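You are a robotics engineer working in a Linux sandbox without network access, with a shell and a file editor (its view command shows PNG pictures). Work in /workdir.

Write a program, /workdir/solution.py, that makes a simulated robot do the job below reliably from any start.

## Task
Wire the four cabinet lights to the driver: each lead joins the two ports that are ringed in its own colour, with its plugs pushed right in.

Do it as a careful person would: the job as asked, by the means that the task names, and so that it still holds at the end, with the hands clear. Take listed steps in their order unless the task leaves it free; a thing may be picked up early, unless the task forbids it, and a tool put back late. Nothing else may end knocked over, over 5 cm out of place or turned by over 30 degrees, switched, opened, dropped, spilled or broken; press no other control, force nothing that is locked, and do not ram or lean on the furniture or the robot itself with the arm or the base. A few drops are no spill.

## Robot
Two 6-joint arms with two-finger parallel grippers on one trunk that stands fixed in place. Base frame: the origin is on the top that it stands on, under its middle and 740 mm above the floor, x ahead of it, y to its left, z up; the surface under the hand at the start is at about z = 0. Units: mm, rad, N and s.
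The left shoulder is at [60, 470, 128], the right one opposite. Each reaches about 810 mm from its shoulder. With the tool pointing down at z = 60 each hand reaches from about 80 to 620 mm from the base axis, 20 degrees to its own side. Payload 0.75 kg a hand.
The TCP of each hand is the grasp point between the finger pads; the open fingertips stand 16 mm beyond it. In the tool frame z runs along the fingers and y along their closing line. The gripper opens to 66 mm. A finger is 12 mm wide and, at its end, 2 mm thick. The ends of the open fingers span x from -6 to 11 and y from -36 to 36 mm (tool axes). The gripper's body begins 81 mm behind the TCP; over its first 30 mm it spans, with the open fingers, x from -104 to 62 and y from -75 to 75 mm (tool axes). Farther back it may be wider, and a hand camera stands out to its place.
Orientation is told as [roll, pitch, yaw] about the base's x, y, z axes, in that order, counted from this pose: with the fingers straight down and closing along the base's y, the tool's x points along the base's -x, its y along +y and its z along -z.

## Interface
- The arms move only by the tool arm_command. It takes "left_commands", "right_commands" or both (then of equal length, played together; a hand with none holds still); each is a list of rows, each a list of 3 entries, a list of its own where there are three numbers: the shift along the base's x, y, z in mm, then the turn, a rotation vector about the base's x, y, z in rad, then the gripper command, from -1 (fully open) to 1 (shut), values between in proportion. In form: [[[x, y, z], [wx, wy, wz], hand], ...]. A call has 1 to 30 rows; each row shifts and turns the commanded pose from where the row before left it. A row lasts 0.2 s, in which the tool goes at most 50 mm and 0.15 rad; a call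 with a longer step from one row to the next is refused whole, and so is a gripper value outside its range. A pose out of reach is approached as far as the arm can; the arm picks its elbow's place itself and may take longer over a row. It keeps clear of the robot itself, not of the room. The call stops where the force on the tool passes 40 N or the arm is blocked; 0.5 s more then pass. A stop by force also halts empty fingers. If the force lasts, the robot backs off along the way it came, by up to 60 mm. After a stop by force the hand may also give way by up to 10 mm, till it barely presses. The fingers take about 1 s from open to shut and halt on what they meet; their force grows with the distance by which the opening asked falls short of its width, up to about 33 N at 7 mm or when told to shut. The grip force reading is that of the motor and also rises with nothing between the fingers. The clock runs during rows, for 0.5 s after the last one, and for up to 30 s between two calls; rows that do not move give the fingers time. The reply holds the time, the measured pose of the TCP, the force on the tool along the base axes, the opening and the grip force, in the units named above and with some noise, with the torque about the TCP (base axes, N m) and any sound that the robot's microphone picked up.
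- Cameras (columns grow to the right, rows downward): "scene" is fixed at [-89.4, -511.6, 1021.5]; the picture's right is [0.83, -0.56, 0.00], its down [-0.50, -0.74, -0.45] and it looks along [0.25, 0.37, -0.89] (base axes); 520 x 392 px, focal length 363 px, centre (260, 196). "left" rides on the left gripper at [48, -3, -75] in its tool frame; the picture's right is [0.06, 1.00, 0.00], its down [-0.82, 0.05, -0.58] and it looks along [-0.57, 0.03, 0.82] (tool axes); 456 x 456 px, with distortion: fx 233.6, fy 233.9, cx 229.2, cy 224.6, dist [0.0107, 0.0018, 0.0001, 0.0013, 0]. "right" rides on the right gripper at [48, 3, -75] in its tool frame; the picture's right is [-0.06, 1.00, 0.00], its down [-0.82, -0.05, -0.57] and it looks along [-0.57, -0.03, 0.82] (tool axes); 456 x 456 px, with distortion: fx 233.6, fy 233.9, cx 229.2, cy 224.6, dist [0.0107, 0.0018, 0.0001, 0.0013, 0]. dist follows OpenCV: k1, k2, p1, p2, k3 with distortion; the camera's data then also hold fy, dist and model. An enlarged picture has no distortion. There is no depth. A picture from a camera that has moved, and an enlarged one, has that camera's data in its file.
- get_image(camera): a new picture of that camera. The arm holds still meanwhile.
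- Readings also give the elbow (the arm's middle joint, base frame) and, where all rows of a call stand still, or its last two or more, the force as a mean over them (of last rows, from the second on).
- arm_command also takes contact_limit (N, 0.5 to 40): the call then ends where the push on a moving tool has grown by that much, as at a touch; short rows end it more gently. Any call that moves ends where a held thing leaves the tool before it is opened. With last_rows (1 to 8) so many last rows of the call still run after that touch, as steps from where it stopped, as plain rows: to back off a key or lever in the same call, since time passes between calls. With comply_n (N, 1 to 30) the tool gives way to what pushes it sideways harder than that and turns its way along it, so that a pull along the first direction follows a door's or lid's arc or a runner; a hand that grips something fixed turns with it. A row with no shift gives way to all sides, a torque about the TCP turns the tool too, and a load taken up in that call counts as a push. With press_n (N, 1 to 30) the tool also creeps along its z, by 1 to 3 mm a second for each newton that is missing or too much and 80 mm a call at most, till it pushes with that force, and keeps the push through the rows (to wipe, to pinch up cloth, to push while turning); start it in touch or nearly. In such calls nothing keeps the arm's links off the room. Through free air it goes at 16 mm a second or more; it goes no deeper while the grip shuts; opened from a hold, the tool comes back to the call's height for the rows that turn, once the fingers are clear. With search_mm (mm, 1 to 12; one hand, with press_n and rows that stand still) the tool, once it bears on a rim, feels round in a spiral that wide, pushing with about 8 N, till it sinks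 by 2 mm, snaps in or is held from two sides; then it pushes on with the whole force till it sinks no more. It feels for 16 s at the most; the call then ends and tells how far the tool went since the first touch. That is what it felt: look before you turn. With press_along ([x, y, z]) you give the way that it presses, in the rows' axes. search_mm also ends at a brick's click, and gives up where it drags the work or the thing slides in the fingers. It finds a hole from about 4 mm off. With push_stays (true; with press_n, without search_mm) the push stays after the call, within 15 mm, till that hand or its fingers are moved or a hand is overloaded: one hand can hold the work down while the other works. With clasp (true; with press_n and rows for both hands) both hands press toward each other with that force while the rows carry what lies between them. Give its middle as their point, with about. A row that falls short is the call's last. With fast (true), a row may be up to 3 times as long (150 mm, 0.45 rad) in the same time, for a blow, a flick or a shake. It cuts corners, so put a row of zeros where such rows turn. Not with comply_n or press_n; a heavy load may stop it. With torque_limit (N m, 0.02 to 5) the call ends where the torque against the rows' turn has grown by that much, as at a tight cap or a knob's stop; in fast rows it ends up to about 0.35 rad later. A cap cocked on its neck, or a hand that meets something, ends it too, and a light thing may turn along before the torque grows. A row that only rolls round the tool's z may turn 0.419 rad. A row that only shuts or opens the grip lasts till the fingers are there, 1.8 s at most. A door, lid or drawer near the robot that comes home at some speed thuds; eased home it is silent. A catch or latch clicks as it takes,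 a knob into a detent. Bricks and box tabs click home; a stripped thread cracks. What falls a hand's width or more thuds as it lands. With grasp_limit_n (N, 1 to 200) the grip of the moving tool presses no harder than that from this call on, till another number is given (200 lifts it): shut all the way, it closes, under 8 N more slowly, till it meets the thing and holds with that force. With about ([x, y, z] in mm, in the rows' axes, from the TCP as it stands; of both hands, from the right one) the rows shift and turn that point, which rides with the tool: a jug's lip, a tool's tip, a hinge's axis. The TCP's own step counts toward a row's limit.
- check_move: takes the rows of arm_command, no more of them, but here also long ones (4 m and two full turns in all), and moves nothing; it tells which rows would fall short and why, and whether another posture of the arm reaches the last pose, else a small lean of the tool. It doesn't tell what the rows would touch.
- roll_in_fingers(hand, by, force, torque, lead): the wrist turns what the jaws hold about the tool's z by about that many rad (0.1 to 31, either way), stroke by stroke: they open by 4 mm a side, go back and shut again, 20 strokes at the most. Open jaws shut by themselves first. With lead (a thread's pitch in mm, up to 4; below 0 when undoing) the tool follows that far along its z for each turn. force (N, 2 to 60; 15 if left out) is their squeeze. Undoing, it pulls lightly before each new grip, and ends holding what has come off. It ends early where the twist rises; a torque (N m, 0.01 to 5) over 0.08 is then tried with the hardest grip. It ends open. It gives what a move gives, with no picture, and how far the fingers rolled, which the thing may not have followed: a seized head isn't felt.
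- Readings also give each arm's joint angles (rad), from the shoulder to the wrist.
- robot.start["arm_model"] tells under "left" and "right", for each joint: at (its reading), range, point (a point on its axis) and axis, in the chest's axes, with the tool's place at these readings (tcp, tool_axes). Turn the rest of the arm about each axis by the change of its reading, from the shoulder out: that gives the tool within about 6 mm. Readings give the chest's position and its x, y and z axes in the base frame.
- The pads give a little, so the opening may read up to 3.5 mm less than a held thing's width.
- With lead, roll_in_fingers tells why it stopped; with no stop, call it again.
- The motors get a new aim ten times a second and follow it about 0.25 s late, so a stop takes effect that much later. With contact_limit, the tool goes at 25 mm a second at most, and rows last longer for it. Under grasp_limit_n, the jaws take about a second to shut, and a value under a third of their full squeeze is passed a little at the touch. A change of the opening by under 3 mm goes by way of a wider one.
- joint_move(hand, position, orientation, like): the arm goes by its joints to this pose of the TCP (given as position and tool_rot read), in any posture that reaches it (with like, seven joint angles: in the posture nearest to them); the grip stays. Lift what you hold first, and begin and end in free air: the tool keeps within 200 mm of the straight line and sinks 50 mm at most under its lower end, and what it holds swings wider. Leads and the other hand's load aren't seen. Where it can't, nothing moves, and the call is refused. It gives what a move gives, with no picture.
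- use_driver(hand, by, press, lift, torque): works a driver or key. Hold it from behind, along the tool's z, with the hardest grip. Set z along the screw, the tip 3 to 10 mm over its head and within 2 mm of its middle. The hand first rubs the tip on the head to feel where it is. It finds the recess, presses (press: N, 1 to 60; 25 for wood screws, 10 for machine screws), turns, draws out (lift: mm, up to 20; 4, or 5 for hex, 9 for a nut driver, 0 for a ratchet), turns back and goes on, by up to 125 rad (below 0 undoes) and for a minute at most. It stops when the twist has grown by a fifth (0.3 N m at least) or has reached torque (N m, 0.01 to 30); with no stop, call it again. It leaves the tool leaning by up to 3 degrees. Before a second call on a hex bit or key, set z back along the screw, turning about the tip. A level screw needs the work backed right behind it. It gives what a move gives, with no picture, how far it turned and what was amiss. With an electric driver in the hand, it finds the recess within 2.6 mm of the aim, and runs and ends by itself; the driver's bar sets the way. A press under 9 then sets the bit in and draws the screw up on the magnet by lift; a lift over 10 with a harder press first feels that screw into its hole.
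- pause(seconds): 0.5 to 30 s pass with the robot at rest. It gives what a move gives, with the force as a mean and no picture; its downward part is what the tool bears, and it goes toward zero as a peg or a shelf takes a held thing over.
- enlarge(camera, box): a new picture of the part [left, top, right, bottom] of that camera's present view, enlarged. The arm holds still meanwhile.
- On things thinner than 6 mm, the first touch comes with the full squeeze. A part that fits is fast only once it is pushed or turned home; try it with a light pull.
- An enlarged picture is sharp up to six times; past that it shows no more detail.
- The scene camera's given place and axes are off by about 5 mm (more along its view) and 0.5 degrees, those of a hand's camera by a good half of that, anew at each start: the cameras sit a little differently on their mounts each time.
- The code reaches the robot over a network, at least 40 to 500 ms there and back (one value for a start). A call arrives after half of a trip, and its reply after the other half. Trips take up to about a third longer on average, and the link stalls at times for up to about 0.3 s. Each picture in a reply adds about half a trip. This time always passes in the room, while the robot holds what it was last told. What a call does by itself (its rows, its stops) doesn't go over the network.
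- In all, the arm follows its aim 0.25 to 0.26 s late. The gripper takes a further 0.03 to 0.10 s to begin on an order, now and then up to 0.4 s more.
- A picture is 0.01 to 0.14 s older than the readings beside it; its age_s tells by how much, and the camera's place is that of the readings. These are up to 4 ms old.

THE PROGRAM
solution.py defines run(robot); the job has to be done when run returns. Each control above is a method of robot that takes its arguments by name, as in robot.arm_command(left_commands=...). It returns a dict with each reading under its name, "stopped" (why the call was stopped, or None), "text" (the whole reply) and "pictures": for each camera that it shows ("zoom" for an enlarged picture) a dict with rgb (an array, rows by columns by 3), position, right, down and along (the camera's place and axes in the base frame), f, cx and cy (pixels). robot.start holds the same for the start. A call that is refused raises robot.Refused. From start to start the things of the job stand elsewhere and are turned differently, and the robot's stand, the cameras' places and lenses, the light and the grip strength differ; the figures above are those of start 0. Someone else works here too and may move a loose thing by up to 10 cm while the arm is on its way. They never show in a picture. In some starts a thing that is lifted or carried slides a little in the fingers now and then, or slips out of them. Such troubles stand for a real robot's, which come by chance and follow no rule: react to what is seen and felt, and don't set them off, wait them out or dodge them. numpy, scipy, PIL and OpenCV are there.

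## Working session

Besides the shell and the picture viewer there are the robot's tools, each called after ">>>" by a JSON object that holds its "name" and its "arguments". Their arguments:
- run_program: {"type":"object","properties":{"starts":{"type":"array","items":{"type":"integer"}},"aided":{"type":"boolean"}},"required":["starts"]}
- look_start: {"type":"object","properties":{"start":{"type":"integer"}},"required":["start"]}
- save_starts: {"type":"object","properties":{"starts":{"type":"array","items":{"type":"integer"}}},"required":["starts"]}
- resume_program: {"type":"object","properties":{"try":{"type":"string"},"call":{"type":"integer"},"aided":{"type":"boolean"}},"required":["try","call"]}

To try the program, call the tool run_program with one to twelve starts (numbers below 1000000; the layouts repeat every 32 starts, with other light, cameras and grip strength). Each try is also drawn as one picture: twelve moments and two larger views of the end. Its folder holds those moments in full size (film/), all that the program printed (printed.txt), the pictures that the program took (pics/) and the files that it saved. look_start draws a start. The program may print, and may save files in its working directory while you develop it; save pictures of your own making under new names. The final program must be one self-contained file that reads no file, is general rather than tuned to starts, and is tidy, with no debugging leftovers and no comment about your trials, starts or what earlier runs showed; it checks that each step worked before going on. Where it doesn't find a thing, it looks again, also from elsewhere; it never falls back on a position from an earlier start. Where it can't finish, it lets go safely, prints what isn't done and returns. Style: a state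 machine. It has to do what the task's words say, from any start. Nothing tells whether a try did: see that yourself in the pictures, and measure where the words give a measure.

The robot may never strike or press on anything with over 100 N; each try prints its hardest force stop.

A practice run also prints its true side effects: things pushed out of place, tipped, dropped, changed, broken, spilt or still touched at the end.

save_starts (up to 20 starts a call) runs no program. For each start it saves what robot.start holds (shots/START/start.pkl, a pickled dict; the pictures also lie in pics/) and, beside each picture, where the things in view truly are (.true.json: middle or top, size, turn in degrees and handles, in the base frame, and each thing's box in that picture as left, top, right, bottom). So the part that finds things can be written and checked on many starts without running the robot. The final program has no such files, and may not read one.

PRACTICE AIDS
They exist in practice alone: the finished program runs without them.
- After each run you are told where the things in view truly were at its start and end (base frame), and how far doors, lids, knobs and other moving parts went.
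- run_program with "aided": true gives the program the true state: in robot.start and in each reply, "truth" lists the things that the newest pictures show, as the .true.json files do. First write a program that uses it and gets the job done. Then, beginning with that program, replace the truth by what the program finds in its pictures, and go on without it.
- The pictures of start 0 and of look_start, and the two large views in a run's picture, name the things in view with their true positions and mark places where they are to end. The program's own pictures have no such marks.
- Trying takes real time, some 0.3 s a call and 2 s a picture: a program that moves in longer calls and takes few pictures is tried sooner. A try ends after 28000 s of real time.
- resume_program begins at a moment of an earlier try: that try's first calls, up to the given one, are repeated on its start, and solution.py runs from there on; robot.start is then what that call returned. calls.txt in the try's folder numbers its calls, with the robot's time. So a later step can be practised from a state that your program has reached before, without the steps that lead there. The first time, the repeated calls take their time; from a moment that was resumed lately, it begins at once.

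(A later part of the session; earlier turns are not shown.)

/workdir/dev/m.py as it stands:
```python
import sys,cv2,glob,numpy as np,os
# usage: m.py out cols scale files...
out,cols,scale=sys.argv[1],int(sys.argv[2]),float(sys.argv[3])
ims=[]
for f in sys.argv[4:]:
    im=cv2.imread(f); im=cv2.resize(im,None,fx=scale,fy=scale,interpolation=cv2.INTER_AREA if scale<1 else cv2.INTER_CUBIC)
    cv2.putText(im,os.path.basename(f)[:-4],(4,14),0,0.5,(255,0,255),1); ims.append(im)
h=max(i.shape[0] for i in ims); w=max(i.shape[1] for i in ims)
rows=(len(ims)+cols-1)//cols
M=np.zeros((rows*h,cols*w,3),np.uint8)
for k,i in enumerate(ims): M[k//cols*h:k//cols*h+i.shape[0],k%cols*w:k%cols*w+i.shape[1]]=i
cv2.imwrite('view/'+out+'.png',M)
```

```bash
cd /workdir; cat dev/e6.py; cat dev/pics.sh dev/last.sh; cat dev/lib.py; ls runs | tail -20; cat runs/015_start7/printed.txt | cut -c1-220
```

```text
def _trials(w):
    arm = w.arm; rng = np.random.default_rng(int(abs(w.port.centre[0]) * 10))
    def off():
        d = arm.in_base(w.held).tip - w.port.centre; h = d @ w.port.normal
        return np.r_[((d - h * w.port.normal) @ rot_z(w.azimuth))[:2], h]
    def pose(o, h):
        p, a = plugging_pose(w.held, w.port, w.azimuth, h); return p + rot_z(w.azimuth) @ np.r_[o, 0], a
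    def steer(o, h, within, n=4):
        for _ in range(n):
            arm.nudge(pose(o, h), 6.0); e = off()
            if norm(e[:2] - o) < within and abs(e[2] - h) < 1.5: break
    for trial in range(9):
        mode = ('drag', 'search7', 'search10')[trial % 3]
        o = np.array([-2.3, 0.0]) + (np.array([4.0, 0]) if mode == 'drag' else 3.5 * heading(rng.uniform(0, 6.28))[:2])
        steer(o, 8, 1.5); w.sight_port(10, 36); steer(o, 2, 0.7); w.sounds.clear()
        print('TRIAL', mode, o, 'at', off())
        if mode == 'drag':
            for k in range(8):
                arm.nudge(pose(o - [1.5 * max(k - 1, 0), 0], -3.5), 3.0); e = off(); print('     step', e)
                if e[2] < -2.8: break
            arm.press(-w.port.normal, 14, search_mm=4)
        else:
            arm.nudge(pose(o, -2), 3.0); print('     landed', off())
            arm.press(-w.port.normal, 14, search_mm=int(mode[6:]))
        print('RESULT', mode, w.sounds, off())
        for k in range(4):
            arm.shift(UP * 10, 4.0)
            if off()[2] > 4: break
        w.sight_port(12, 36)
        print('   free fit:'); arm.held_plug(arm.zoom(arm.in_base(w.held).at(-12), 32), w.colour, w.held)
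    return None
Wiring.insert = _trials
#!/bin/bash
# pics.sh rundir cols scale picnumbers... (numbers as in the trace, 1-based after the start pictures)
cd /workdir; R=$(ls -d runs/$1* | tail -1); c=$2; s=$3; shift 3
L=($(ls $R/pics/*.png | tail -n +4)); F=""
for k in "$@"; do F="$F ${L[$((k-1))]}"; done
python3 dev/m.py a $c $s $F
#!/bin/bash
# montage of the last run's pictures: last.sh cols scale [first] [last]
R=$(ls -d /workdir/runs/* | tail -1); cd /workdir
python3 dev/m.py a $1 $2 $(ls $R/pics/*.png | tail -n +4 | sed -n "${3:-1},${4:-999}p")
import sys,glob,json,pickle,time,os
exec(''.join(open(f).read() for f in sorted(glob.glob('/workdir/src/p*.py'))),globals())
np.set_printoptions(precision=2,suppress=True,linewidth=200)
def loadpic(f):
    c=json.load(open(f.replace('.png','.json'))); c['rgb']=cv2.imread(f)[...,::-1].copy(); return c
def loadview(f): return View(loadpic(f))
def canvas(v,k=2): return cv2.resize(np.clip(v.rgb,0,255).astype(np.uint8),None,fx=k,fy=k,interpolation=cv2.INTER_CUBIC)
def dots(im,px,col=(255,0,255),k=2,r=1):
    for p in np.asarray(px).reshape(-1,2): cv2.circle(im,(int((p[0]+.5)*k*16-8),int((p[1]+.5)*k*16-8)),r*16,col,-1,cv2.LINE_AA,4)
def mont(ims,cols,path='view/a.png',scale=1):
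    h=max(i.shape[0] for i in ims); w=max(i.shape[1] for i in ims); rows=(len(ims)+cols-1)//cols
    M=np.zeros((rows*h,cols*w,3),np.uint8)
    for k,i in enumerate(ims): M[k//cols*h:k//cols*h+i.shape[0],k%cols*w:k%cols*w+i.shape[1]]=i
    if scale!=1: M=cv2.resize(M,None,fx=scale,fy=scale,interpolation=cv2.INTER_AREA)
    cv2.imwrite('/workdir/'+path,M[...,::-1])
class Fake:
    def __init__(s,start): s.start=start
def fake_arm(side,view,start=0,shift=np.zeros(3)):
    """arm whose tool pose is derived from a view's camera pose"""
    d=pickle.load(open(f'/workdir/shots/{start%32}/start.pkl','rb')); a=Arm(Fake(d),side); v0=View(d['pictures'][side])
    Rct=a.axes.T@v0.axes; c=a.axes.T@(v0.pos-a.pos)
    a.axes=view.axes@Rct.T; a.pos=view.pos-a.axes@c; view.pos=view.pos+a.axes@shift; return a
def pics(run): 
    R=sorted(glob.glob(f'/workdir/runs/{run}*'))[-1]; return [None]+sorted(glob.glob(R+'/pics/*.png'))[3:]
def arm_for(run,side,err=(0,0,0)):
    s=int(sorted(glob.glob(f'/workdir/runs/{run}*'))[-1].split('start')[1]); d=pickle.load(open(f'/workdir/shots/{s%32}/start.pkl','rb'))
    a=Arm(Fake(d),side,[]); a.mount_errors=[np.array(err,float)]; return a
002_start1
004_start0
005_start0
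006_start0
007_start0
007_start3
008_start0
009_start0
010_start0
011_start0
012_start0
013_start0
013_start7
014_start0
015_start0
015_start7
016_start1
016_start2
016_start3
016_start4
== start t0 pic0 left None None
== scout t8 pic0 right None None
   mount [array([ 3.7, -2.7,  1.4])] 1
   spot red [Plug([438.3 399.7   0.7] brg -124 dip -4 q1.00), Plug([474.7 375.7   1.2] brg -123 dip -1 q0.98)]
   spot yellow [Plug([315.9 367.7  -1. ] brg -97 dip 2 q1.00), Plug([359.2 362.8  -2.7] brg -96 dip 4 q1.00), Plug([266.4 432.5 -27.1] brg -4 dip 4 q0.61)]
   spot green []
   spot blue []
   mount [array([-0.6,  0.9, -2.6])] 1
   spot green [Plug([ 466.5 -401.2    7.1] brg 93 dip -1 q0.98), Plug([ 424.7 -402.8    6.1] brg 93 dip -1 q0.96)]
   spot blue [Plug([ 335.5 -435.8    0.1] brg 91 dip 1 q1.00), Plug([ 292.5 -436.8   -0.7] brg 91 dip -1 q1.00)]
== survey t21 pic10 left None None
   panel (array([334.8,  10.5,   8.8]), -96, 'yrbgrygb')
== choose t25 pic11 left None None
== find t25 pic11 left red 4
   mount [array([ 3.5, -2.8,  1.9])] 2
   spot red [Plug([444.8 415.   -0.1] brg -123 dip -1 q1.00), Plug([480.6 391.5   2.5] brg -123 dip -2 q1.00)]
== approach t29 pic13 left red 4
   again Plug([477.2 399.6   4.5] brg -122 dip 4 q1.00) tool [485.3 410.8  82.7]
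    angle 40
== grasp t36 pic14 left red 4
   again Plug([474.1 402.6   6.3] brg -122 dip 1 q0.96) tool [488.2 414.4  37.8]
   again Plug([472.4 403.5   5.7] brg -122 dip 3 q1.00) tool [484.3 419.5  16.7]
   again Plug([472.4 403.5   5.6] brg -122 dip -0 q0.75) tool [484.1 419.   16.9]
   again Plug([472.7 403.6   5.3] brg -122 dip 4 q0.96) tool [484.5 419.8  16.4]
    held [10.4  0.2 18.4] ang 37.0 ahead 3.6 q1.00
== carry t46 pic19 left red 4
    held [10.1  0.4 18.9] ang 37.9 ahead 3.7 q0.80
    port [365.  173.3  38.2] q1.00 off along -14.9 across -15.0 h 44.4 az 90
== align t53 pic20 left red 4
    held [10.2  0.1 18.6] ang 38.3 ahead 3.6 q0.99
    port [366.6 179.1  38.9] q0.83 off along -4.7 across 2.7 h 16.5 az 90
    held [10.4  0.1 18.6] ang 36.7 ahead 3.6 q1.00
    port [365.5 179.7  38.4] q0.72 off along 0.7 across 0.1 h 2.5 az 90
== insert t58 pic22 left red 4
      l t66 n6 [364.8 188.5  56. ] F [-0.7 -1.  -0.2] gap 11.5 q5 0.88 ['the left tool went since the first touch: [0.2, 0.2, -5.5]', 'heard: snap', 'stopped in row 6 (left hand): it sank and bears again, or is held from
    height_in_port -0.6
    SEATED red off along -2.0 across 0.0 h -9.9
== release t66 pic23 left red 4
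    height_in_port -0.5
== survey t72 pic24 left red 4
   panel (array([314. ,  17.8,   0. ]), -97, 'yrbgrygb')
== choose t78 pic25 left red 4
== find t78 pic25 left red 1
   mount [array([ 3.6, -2.8,  1.7])] 3
   spot red [Plug([426.3 328.8  -4.3] brg 88 dip 3 q1.00)]
== approach t82 pic27 left red 1
   again Plug([431.9 323.5  -0.3] brg 88 dip 1 q1.00) tool [419.1 310.3  75.7]
    angle 20
== grasp t89 pic28 left red 1
   again Plug([433.4 326.7   1.8] brg 88 dip 3 q1.00) tool [431.7 308.2  32.1]
   again Plug([434.2 327.9   1.6] brg 88 dip 6 q1.00) tool [433.8 309.3  14.1]
   again Plug([434.5 327.7   2.4] brg 88 dip 5 q1.00) tool [434.2 309.8  14.7]
   again Plug([434.2 327.5   2. ] brg 88 dip 5 q1.00) tool [434.3 309.3  14.2]
    held [15.   0.2 16.5] ang 22.2 ahead 6.6 q1.00
== lay_down t100 pic33 left red 1
    angle 40
== grasp t114 pic33 left red 1
   again Plug([412.6 331.9  -0.5] brg 105 dip 4 q0.91) tool [419.2 310.2  10.5]
   again Plug([411.4 331.6  -0.2] brg 105 dip 3 q1.00) tool [416.7 307.7  10.6]
   again Plug([411.5 332.   -0.3] brg 105 dip 2 q1.00) tool [416.9 307.8  10.3]
   again Plug([411.3 331.8  -0.8] brg 105 dip 2 q0.98) tool [416.9 307.4   9.7]
    held [13.3  0.2 22.7] ang 41.0 ahead 8.7 q1.00
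== carry t125 pic38 left red 1
    held [12.7  0.3 24. ] ang 42.2 ahead 9.1 q1.00
    port [283.8  48.   47.9] q1.00 off along -5.3 across 6.6 h 45.4 az 80
== align t130 pic39 left red 1
    held [13.2  0.2 23.1] ang 41.0 ahead 8.9 q0.88
    port [287.6  53.   48.1] q0.93 off along -2.1 across 5.0 h 14.0 az 80
    held [13.3  0.2 22.8] ang 40.6 ahead 8.8 q0.98
    port [287.5  54.1  47.5] q0.80 off along -0.2 across 1.0 h 4.5 az 80
== insert t137 pic41 left red 1
      l t142 n6 [288.   62.4  70.3] F [-0.6 -1.4 -2. ] gap 11.2 q5 0.68 ['the left tool went since the first touch: [0.1, -0.8, -6.2]', 'heard: snap', 'stopped in row 6 (left hand): it sank and bears again, or is held fr
    height_in_port -0.7
    SEATED red off along -2.4 across -0.1 h -10.5
== release t142 pic42 left red 1
    height_in_port -0.6
== survey t148 pic43 left red 1
   panel (array([315.4,  18.3,   0.1]), -97, 'yrbgrygb')
== choose t154 pic44 left red 1
== find t154 pic44 left yellow 0
   mount [array([ 3.4, -2.7,  1.8])] 4
   spot yellow [Plug([301.9 382.7  -5.6] brg -96 dip -4 q1.00), Plug([345.  378.3  -7.6] brg -97 dip -5 q1.00)]
== approach t158 pic46 left yellow 0
Setback: the yellow plug isn't where it was
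== recover t169 pic47 left yellow 0
```

```bash
cd /workdir; dev/pics.sh 015_start7 2 1 44 45 46 47; for s in 1 2 3 4; do echo "#### $s"; grep -E "TRIAL|RESULT|step|landed|free fit|^    held|first touch" runs/016_start$s/printed.txt | cut -c1-200; done
```

```text
#### 1
    held [11.7  0.2 20.2] ang 38.9 ahead 5.7 q0.88
    held [11.3  0.1 21.2] ang 38.9 ahead 6.0 q0.79
    held [11.4  0.2 20.7] ang 39.0 ahead 5.8 q0.78
    held [11.5  0.2 20.5] ang 39.0 ahead 5.8 q0.85
    held [11.5  0.2 20.5] ang 39.0 ahead 5.8 q0.88
    held [11.5  0.2 20.5] ang 39.0 ahead 5.8 q0.80
TRIAL drag [1.7 0. ] at [1.2 0.4 1.7]
     step [-0.1 -0.4 -0.1]
     step [-1.2 -1.  -0.8]
     step [-1.2 -0.8 -1.2]
     step [-1.8 -0.  -2.5]
     step [-1.3 -0.1 -4.6]
      l t92 n6 [247.  159.9  52.9] F [-0.4  1.5  4.1] gap 11.2 q5 0.62 ['the left tool went since the first touch: [0.2, -1.5, -4.9]', 'heard: snap', 'stopped in row 6 (left hand): it sank and bears a
RESULT drag ['snap'] [-3.3  0.  -9.4]
    held [11.4  0.2 20.1] ang 39.0 ahead 5.5 q0.75
   free fit:
    held [11.3  0.2 20.3] ang 39.8 ahead 5.5 q0.88
    held [11.4  0.2 20.3] ang 39.1 ahead 5.5 q0.81
TRIAL search7 [-5.7 -0.7] at [-5.3  1.2  1.5]
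     landed [-6.7 -1.5 -0.1]
      l t112 n6 [241.6 162.   50.2] F [ 3.2  0.4 -2.2] gap 11.6 q5 0.64 ['the left tool went since the first touch: [-1.7, 3.7, -11.5]', 'heard: snap', 'stopped in row 6 (left hand): it sank and bears
RESULT search7 ['snap'] [ -4.2   0.7 -11.6]
    held [10.2  0.1 17.7] ang 39.1 ahead 3.1 q0.75
   free fit:
    held [ 9.7  0.2 18.4] ang 41.0 ahead 3.2 q0.75
    held [10.2  0.1 17.8] ang 39.2 ahead 3.1 q0.75
TRIAL search10 [-4.8  2.4] at [-4.5  3.2  2.4]
     landed [-4.9  2.2 -0.4]
      l t133 n6 [239.1 162.4  50.1] F [-2.   1.   0.3] gap 11.6 q5 0.64 ['the left tool went since the first touch: [1.5, 2.3, -9.3]', 'heard: snap', 'stopped in row 6 (left hand): it sank and bears a
RESULT search10 ['snap'] [-3.9  0.9 -9.5]
    held [ 8.6  0.2 19. ] ang 39.1 ahead 2.6 q0.97
   free fit:
    held [ 9.6  0.2 18.1] ang 33.5 ahead 2.6 q0.88
    held [ 8.8  0.3 18.7] ang 39.1 ahead 2.6 q0.96
TRIAL drag [1.7 0. ] at [ 2.3 -0.6  2.3]
     step [ 0.7 -1.   0. ]
     step [-1.3 -1.5 -0.4]
     step [-1.4 -1.7 -0.4]
     step [-1.5 -1.6 -0.4]
     step [-6.  -0.  -5.1]
      l t156 n6 [234.8 164.5  50. ] F [-0.5 -0.9  2.6] gap 11.6 q5 0.62 ['the left tool went since the first touch: [-0.1, 0.3, -3.8]', 'heard: snap', 'stopped in row 6 (left hand): it sank and bears 
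RESULT drag ['snap'] [-5.5  0.  -9.1]
    held [ 7.8  0.3 18.7] ang 39.0 ahead 1.8 q0.93
   free fit:
    held [ 9.5  0.2 17. ] ang 30.1 ahead 1.9 q0.99
    held [ 7.7  0.3 18.8] ang 39.0 ahead 1.7 q0.92
TRIAL search7 [-4.  -3.1] at [-3.8 -4.7  3.4]
     landed [-3.4 -3.7 -1. ]
      l t193 n6 [231.4 172.5  52.3] F [11.6 -6.4  7. ] gap 11.6 q5 0.53 ['the left tool went since the first touch: [-1.6, 2.3, -4.4]']
RESULT search7 [] [ -4.    1.6 -41. ]
    held [ 7.1  0.3 18. ] ang 38.9 ahead 0.8 q0.95
#### 2
    held [11.3  0.2 19.5] ang 37.4 ahead 5.0 q0.88
    held [11.3  0.2 19.2] ang 37.4 ahead 4.8 q0.75
    held [11.3  0.2 19.3] ang 37.4 ahead 4.8 q0.75
    held [11.3  0.1 19.2] ang 37.4 ahead 4.8 q0.84
    held [11.4  0.1 19.1] ang 37.3 ahead 4.8 q0.88
TRIAL drag [1.7 0. ] at [ 1.6 -0.6  2.5]
     step [ 0.6 -0.7 -2.2]
     step [ 0.6 -0.3 -2.1]
     step [-0.4  0.  -3.3]
      l t71 n6 [330.9 157.5  53.8] F [ 0.8  0.4 -1.7] gap 11.2 q5 0.77 ['the left tool went since the first touch: [0.1, -1.0, -6.2]', 'heard: snap', 'stopped in row 6 (left hand): it sank and bears a
RESULT drag ['snap'] [ -1.5   0.1 -11.5]
    held [11.1  0.1 18.9] ang 37.2 ahead 4.4 q0.88
   free fit:
    held [11.7  0.  17.8] ang 35.0 ahead 4.2 q0.88
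    held [11.1  0.1 18.8] ang 37.2 ahead 4.4 q0.88
TRIAL search7 [ 0.5 -2.1] at [ 0.2 -1.9  2.9]
     landed [-0.2 -2.5 -1.7]
      l t85 n6 [326.1 158.9  53.1] F [ 0.2 -1.3 -1.6] gap 11.2 q5 0.81 ['the left tool went since the first touch: [-2.2, -0.1, -8.8]', 'heard: snap', 'stopped in row 6 (left hand): it sank and bears 
RESULT search7 ['snap'] [ -2.4  -0.1 -11.7]
    held [10.8  0.2 18.9] ang 37.1 ahead 4.2 q0.83
   free fit:
    held [11.2  0.1 18.1] ang 35.6 ahead 4.0 q0.83
    held [10.9  0.1 18.8] ang 37.0 ahead 4.2 q0.83
TRIAL search10 [-5.3  1.8] at [-5.4  1.8  2.5]
     landed [-5.2  2.4 -1.7]
      l t104 n6 [323.4 155.8  56.6] F [ 0.1  0.7 -0.7] gap 11.5 q5 0.79 ['the left tool went since the first touch: [3.0, 1.3, -6.0]', 'stopped in row 6 (left hand): it sank and bears again, or is hel
RESULT search10 [] [-5.5 -0.5 -8.4]
    held [ 8.3  0.4 20.2] ang 37.0 ahead 3.0 q0.87
   free fit:
    held [10.6  0.2 17.2] ang 24.4 ahead 2.8 q0.88
    held [ 8.1  0.2 20.5] ang 36.9 ahead 3.0 q0.91
TRIAL drag [1.7 0. ] at [ 0.7 -0.6  2.5]
     step [ 1.5 -0.6 -1.6]
     step [ 1.1 -0.9 -1.9]
     step [ 1.1 -0.9 -2.1]
     step [-0.  -1.5 -1.9]
     step [-4.1 -2.7 -2.4]
     step [-4.4 -2.6 -2.4]
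     step [-4.4 -2.7 -2.5]
     step [-4.7 -2.6 -2.5]
      l t137 n6 [322.4 157.8  53.8] F [ 1.1 -0.3 -2.3] gap 11.5 q5 0.81 ['the left tool went since the first touch: [-2.0, -2.0, -7.4]', 'stopped in row 6 (left hand): it sank and bears again, or is h
RESULT drag [] [-7.6  0.4 -9.5]
    held [ 8.4  0.3 19.8] ang 36.9 ahead 2.8 q0.92
   free fit:
    held [10.7  0.1 16.8] ang 25.2 ahead 2.8 q0.82
    held [ 8.5  0.3 19.6] ang 36.9 ahead 2.8 q0.89
TRIAL search7 [ 0.2 -2.4] at [ 0.7 -2.2  1.8]
     landed [ 0.9 -4.7  2. ]
      l t169 n6 [312.1 182.9  55.2] F [12.4 -9.2 -0.6] gap 11.5 q5 0.68 ['the left tool went since the first touch: [-12.1, 4.3, -0.5]']
RESULT search7 [] [  9.2   3.9 -39.9]
    held [ 8.6  0.3 19.5] ang 36.9 ahead 2.7 q0.86
#### 3
    held [ 9.1  0.1 16.4] ang 37.9 ahead 1.3 q0.83
    held [11.2  0.2 19.7] ang 40.9 ahead 5.1 q0.88
    held [10.9  0.2 20.5] ang 41.0 ahead 5.4 q0.82
    held [11.2  0.1 19.5] ang 41.0 ahead 5.0 q0.88
    held [11.3  0.1 19.4] ang 41.1 ahead 5.0 q0.88
    held [11.1  0.1 19.8] ang 41.2 ahead 5.1 q0.88
    held [11.1  0.1 19.7] ang 41.3 ahead 5.1 q0.88
TRIAL drag [1.7 0. ] at [ 1.4 -0.1  2.1]
     step [ 0.2 -0.9 -1.9]
     step [ 0.8  0.  -1.6]
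     step [ 0.5 -0.3 -1.9]
     step [-0.8 -1.7 -3.2]
      l t102 n6 [322.6 170.9  64.8] F [-1.3 -0.7  1.8] gap 11.5 q5 0.83 ['the left tool went since the first touch: [0.3, -0.3, -5.3]', 'heard: snap', 'stopped in row 6 (left hand): it sank and bears 
RESULT drag ['snap'] [ -1.3  -3.  -10.2]
    held [11.1  0.1 19.7] ang 41.3 ahead 5.0 q0.88
   free fit:
    held [11.2  0.1 19.6] ang 41.4 ahead 5.0 q0.88
    held [11.2  0.1 19.6] ang 41.2 ahead 5.0 q0.88
TRIAL search7 [-1.   3.2] at [-0.6  2.8  1.6]
     landed [-1.9  2.5  0.8]
      l t131 n6 [317.7 171.7  72.6] F [-0.8  3.   2.7] gap 11.5 q5 0.84 ['the left tool went since the first touch: [2.8, 0.6, -0.9]']
RESULT search7 [] [-3.1 -1.3 -1.8]
    held [11.1  0.2 19.6] ang 41.2 ahead 5.0 q0.88
   free fit:
    held [11.3  0.2 19.3] ang 40.5 ahead 4.9 q0.88
    held [11.1  0.2 19.6] ang 41.1 ahead 5.0 q0.88
TRIAL search10 [-0.2  2.8] at [-0.4  3.6  2.5]
     landed [-0.6  2.2 -0.9]
      l t151 n6 [319.4 172.5  64.5] F [-1.2 -0.4  0. ] gap 11.5 q5 0.82 ['the left tool went since the first touch: [3.5, -0.7, -9.2]', 'heard: snap', 'stopped in row 6 (left hand): it sank and bears 
RESULT search10 ['snap'] [-1.6 -3.5 -9.6]
    held [11.1  0.2 19.6] ang 41.1 ahead 5.0 q0.88
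   free fit:
    held [11.2  0.2 19.4] ang 40.8 ahead 4.9 q0.88
    held [11.1  0.2 19.5] ang 41.1 ahead 4.9 q0.88
TRIAL drag [1.7 0. ] at [1.8 0.2 2.7]
     step [ 0.6  0.2 -1.1]
     step [-0.1 -0.7 -1.8]
     step [-0.6 -1.1 -2.8]
     step [-1.1 -1.8 -2.1]
     step [-1.3 -2.  -3.9]
      l t171 n6 [314.  174.7  64.3] F [-0.4 -1.1  0.6] gap 11.5 q5 0.82 ['the left tool went since the first touch: [-0.1, 0.0, -5.2]', 'heard: snap', 'stopped in row 6 (left hand): it sank and bears 
RESULT drag ['snap'] [ -1.1  -3.2 -10.4]
    held [11.1  0.2 19.5] ang 41.1 ahead 4.9 q0.88
   free fit:
    held [11.   0.2 19.6] ang 41.5 ahead 4.9 q0.88
    held [11.1  0.1 19.5] ang 41.1 ahead 4.9 q0.88
TRIAL search7 [-0.3 -2.8] at [-0.4 -3.   1.4]
     landed [-1.6 -3.4 -0.4]
      l t185 n6 [311.  176.2  64.6] F [-1.4 -0.9  0.4] gap 11.5 q5 0.83 ['the left tool went since the first touch: [0.2, 0.1, -5.9]', 'heard: snap', 'stopped in row 6 (left hand): it sank and bears a
RESULT search7 ['snap'] [ -1.9  -4.1 -10. ]
    held [11.1  0.  19.5] ang 41.1 ahead 4.9 q0.88
   free fit:
    held [11.1  0.  19.4] ang 40.7 ahead 4.8 q0.88
    held [11.1  0.1 19.5] ang 41.1 ahead 4.9 q0.88
TRIAL search10 [1.1 0.7] at [0.7 0.3 2.8]
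     landed [ 0.7  0.6 -1.1]
      l t197 n6 [305.3 178.8  64.6] F [-0.7 -1.4 -1. ] gap 11.5 q5 0.83 ['the left tool went since the first touch: [1.4, -1.1, -9.0]', 'heard: snap', 'stopped in row 6 (left hand): it sank and bears 
RESULT search10 ['snap'] [-1.6 -3.4 -9.7]
    held [11.1  0.1 19.4] ang 41.1 ahead 4.9 q0.88
   free fit:
    held [11.1  0.1 19.3] ang 40.8 ahead 4.8 q0.88
    held [11.1  0.1 19.4] ang 41.0 ahead 4.9 q0.88
TRIAL drag [1.7 0. ] at [0.5 0.5 2.3]
     step [ 2.3 -0.8 -1. ]
     step [ 1.9 -1.3 -1.1]
     step [-1.6 -2.1 -3.8]
      l t216 n6 [299.7 180.3  64.2] F [-0.2 -1.6 -0.1] gap 11.3 q5 0.82 ['the left tool went since the first touch: [0.2, 0.0, -5.1]', 'heard: snap', 'stopped in row 6 (left hand): it sank and bears a
RESULT drag ['snap'] [ -1.3  -3.2 -10.4]
    held [11.1  0.1 19.3] ang 41.0 ahead 4.8 q0.88
   free fit:
    held [11.1  0.1 19.3] ang 41.0 ahead 4.8 q0.88
    held [11.   0.1 19.4] ang 41.0 ahead 4.8 q0.88
TRIAL search7 [0.7 1.8] at [0.3 1.5 1.7]
     landed [ 0.4  1.5 -1.4]
      l t233 n6 [294.4 182.6  64.4] F [-1.9 -0.4  1.7] gap 11.3 q5 0.81 ['the left tool went since the first touch: [3.0, -2.1, -9.0]', 'heard: snap', 'stopped in row 6 (left hand): it sank and bears 
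RESULT search7 ['snap'] [ -2.   -3.7 -10. ]
    held [11.   0.1 19.4] ang 41.0 ahead 4.8 q0.88
   free fit:
    held [11.1  0.1 19.2] ang 40.8 ahead 4.8 q0.88
    held [11.   0.2 19.4] ang 41.0 ahead 4.8 q0.81
TRIAL search10 [-1.5  3.4] at [-1.8  3.4  1.8]
     landed [-2.3  3.3 -1.1]
      l t253 n6 [290.5 184.4  64.5] F [-0.5  0.4  1.8] gap 11.3 q5 0.85 ['the left tool went since the first touch: [6.3, 0.4, -9.4]', 'heard: snap', 'stopped in row 6 (left hand): it sank and bears a
RESULT search10 ['snap'] [-2.2 -4.1 -9.4]
    held [11.   0.1 19.3] ang 41.0 ahead 4.7 q0.88
   free fit:
    held [11.2  0.1 19. ] ang 40.0 ahead 4.6 q0.88
#### 4
    held [10.4  0.2 17.6] ang 39.7 ahead 3.1 q0.88
    held [10.7  0.3 16.9] ang 39.7 ahead 2.9 q0.90
    held [10.3  0.4 17.8] ang 39.7 ahead 3.2 q0.81
    held [10.5  0.4 17.5] ang 39.6 ahead 3.1 q0.90
    held [10.5  0.4 17.5] ang 39.6 ahead 3.1 q0.98
    held [10.5  0.4 17.5] ang 39.6 ahead 3.1 q0.96
    held [10.5  0.4 17.5] ang 39.6 ahead 3.1 q1.00
TRIAL drag [1.7 0. ] at [1.  0.7 2.4]
     step [ 0.7 -1.6 -0.8]
     step [-0.8  0.6 -3.2]
      l t84 n6 [339.2 148.3  57.4] F [-0.5  0.7  0.4] gap 11.7 q5 0.79 ['the left tool went since the first touch: [0.1, 0.0, -5.3]', 'heard: snap', 'stopped in row 6 (left hand): it sank and bears ag
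RESULT drag ['snap'] [ -0.4   0.3 -10.1]
    held [10.4  0.3 17.6] ang 39.6 ahead 3.1 q0.90
   free fit:
    held [10.6  0.3 17.3] ang 39.3 ahead 3.0 q1.00
    held [10.5  0.3 17.5] ang 39.6 ahead 3.1 q1.00
TRIAL search7 [-5.8  0.4] at [-5.3  0.2  1.8]
     landed [-5.9  0.3 -0.5]
      l t113 n6 [335.3 151.2  57.7] F [-2.2 -0.2  1. ] gap 11.7 q5 0.84 ['the left tool went since the first touch: [-0.2, 6.2, -9.5]', 'heard: snap', 'stopped in row 6 (left hand): it sank and bears 
RESULT search7 ['snap'] [-0.9 -0.4 -9.4]
    held [10.4  0.3 17.5] ang 39.5 ahead 3.0 q0.98
   free fit:
    held [10.6  0.3 17.1] ang 39.0 ahead 2.9 q1.00
    held [10.4  0.3 17.4] ang 39.5 ahead 3.0 q1.00
TRIAL search10 [ 0.7 -1.8] at [ 0.9 -2.7  2.3]
     landed [ 0.3 -0.8 -1.5]
      l t131 n6 [330.9 153.5  57.5] F [-1.   0.1  0.1] gap 11.7 q5 0.80 ['the left tool went since the first touch: [0.1, 0.0, -5.8]', 'heard: snap', 'stopped in row 6 (left hand): it sank and bears a
RESULT search10 ['snap'] [-0.8 -0.5 -9.8]
    held [10.4  0.3 17.4] ang 39.5 ahead 3.0 q1.00
   free fit:
    held [10.6  0.3 17. ] ang 38.8 ahead 2.9 q1.00
    held [10.4  0.3 17.4] ang 39.4 ahead 3.0 q1.00
TRIAL drag [1.7 0. ] at [ 1.5 -0.   1.8]
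     step [-0.4  0.4 -1.8]
     step [-0.3  0.5 -2. ]
     step [-0.4  0.5 -2.1]
     step [-0.4  0.4 -3.9]
      l t153 n6 [325.4 156.5  57.3] F [-0.5 -1.8  0.2] gap 11.7 q5 0.79 ['the left tool went since the first touch: [-0.3, -0.2, -5.3]', 'heard: snap', 'stopped in row 6 (left hand): it sank and bears
RESULT drag ['snap'] [ -0.5   0.  -10.1]
    held [10.4  0.2 17.2] ang 39.4 ahead 2.9 q1.00
   free fit:
    held [10.5  0.3 17. ] ang 39.1 ahead 2.8 q1.00
    held [10.4  0.3 17.3] ang 39.4 ahead 2.9 q1.00
TRIAL search7 [-1.6 -3.4] at [-1.2 -3.1  1.1]
     landed [-2.4 -4.6 -0.3]
      l t176 n6 [320.2 159.7  57.1] F [-1.1 -0.1 -1.5] gap 11.7 q5 0.78 ['the left tool went since the first touch: [-7.1, 3.4, -9.4]', 'heard: snap', 'stopped in row 6 (left hand): it sank and bears 
RESULT search7 ['snap'] [-0.6 -0.5 -9.9]
    held [10.2  0.3 17.4] ang 39.3 ahead 2.8 q1.00
   free fit:
    held [10.7  0.3 16.7] ang 37.9 ahead 2.7 q1.00
    held [10.3  0.3 17.3] ang 39.3 ahead 2.8 q1.00
TRIAL search10 [ 1.1 -0.7] at [ 0.6 -0.3  1.7]
     landed [ 0.2 -0.3 -1. ]
      l t189 n6 [316.4 161.7  57.1] F [-0.9  0.3 -1.8] gap 11.7 q5 0.80 ['the left tool went since the first touch: [0.0, 0.3, -5.8]', 'heard: snap', 'stopped in row 6 (left hand): it sank and bears a
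RESULT search10 ['snap'] [ -0.6  -0.3 -10.2]
    held [10.3  0.3 17.2] ang 39.2 ahead 2.8 q1.00
   free fit:
    held [10.5  0.2 16.8] ang 38.4 ahead 2.7 q1.00
    held [10.3  0.3 17.1] ang 39.2 ahead 2.8 q1.00
TRIAL drag [1.7 0. ] at [2.3 0.2 1.3]
     step [-0.4  0.5 -2.1]
     step [-0.4  0.4 -2.4]
     step [-0.4  0.4 -2.7]
     step [-0.2  0.5 -3.4]
      l t206 n6 [311.5 164.3  57.2] F [-3.  -0.3 -0.3] gap 11.7 q5 0.79 ['the left tool went since the first touch: [-0.1, 0.3, -6.9]', 'heard: snap', 'stopped in row 6 (left hand): it sank and bears 
RESULT drag ['snap'] [ -0.1  -0.2 -10. ]
    held [10.4  0.3 17. ] ang 39.2 ahead 2.8 q1.00
   free fit:
    held [10.5  0.3 16.9] ang 39.0 ahead 2.7 q1.00
    held [10.4  0.2 17.1] ang 39.2 ahead 2.8 q1.00
TRIAL search7 [-0.3  2.9] at [-0.3  2.6  2.4]
     landed [-0.3  2.5 -0.9]
      l t222 n6 [306.6 166.5  56.9] F [ 0.1 -0.4  0.9] gap 11.7 q5 0.78 ['the left tool went since the first touch: [0.0, 0.2, -6.0]', 'heard: snap', 'stopped in row 6 (left hand): it sank and bears a
RESULT search7 ['snap'] [-0.5  0.1 -9.8]
    held [10.3  0.3 17.1] ang 39.2 ahead 2.8 q1.00
   free fit:
    held [10.6  0.3 16.7] ang 38.5 ahead 2.7 q1.00
    held [10.3  0.3 17.2] ang 39.1 ahead 2.8 q0.99
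TRIAL search10 [-5.4  1.6] at [-5.2  1.6  2.1]
     landed [-6.2  1.8 -1. ]
      l t250 n6 [296.7 158.1  65.7] F [ 0.2  4.9 16. ] gap 11.7 q5 0.75 ['the left tool went since the first touch: [-5.2, -3.8, -0.3]']
RESULT search10 [] [-11.5   5.6  -1.7]
    held [10.3  0.3 17. ] ang 39.1 ahead 2.7 q0.88
   free fit:
    held [10.4  0.3 16.9] ang 39.0 ahead 2.7 q0.88
```

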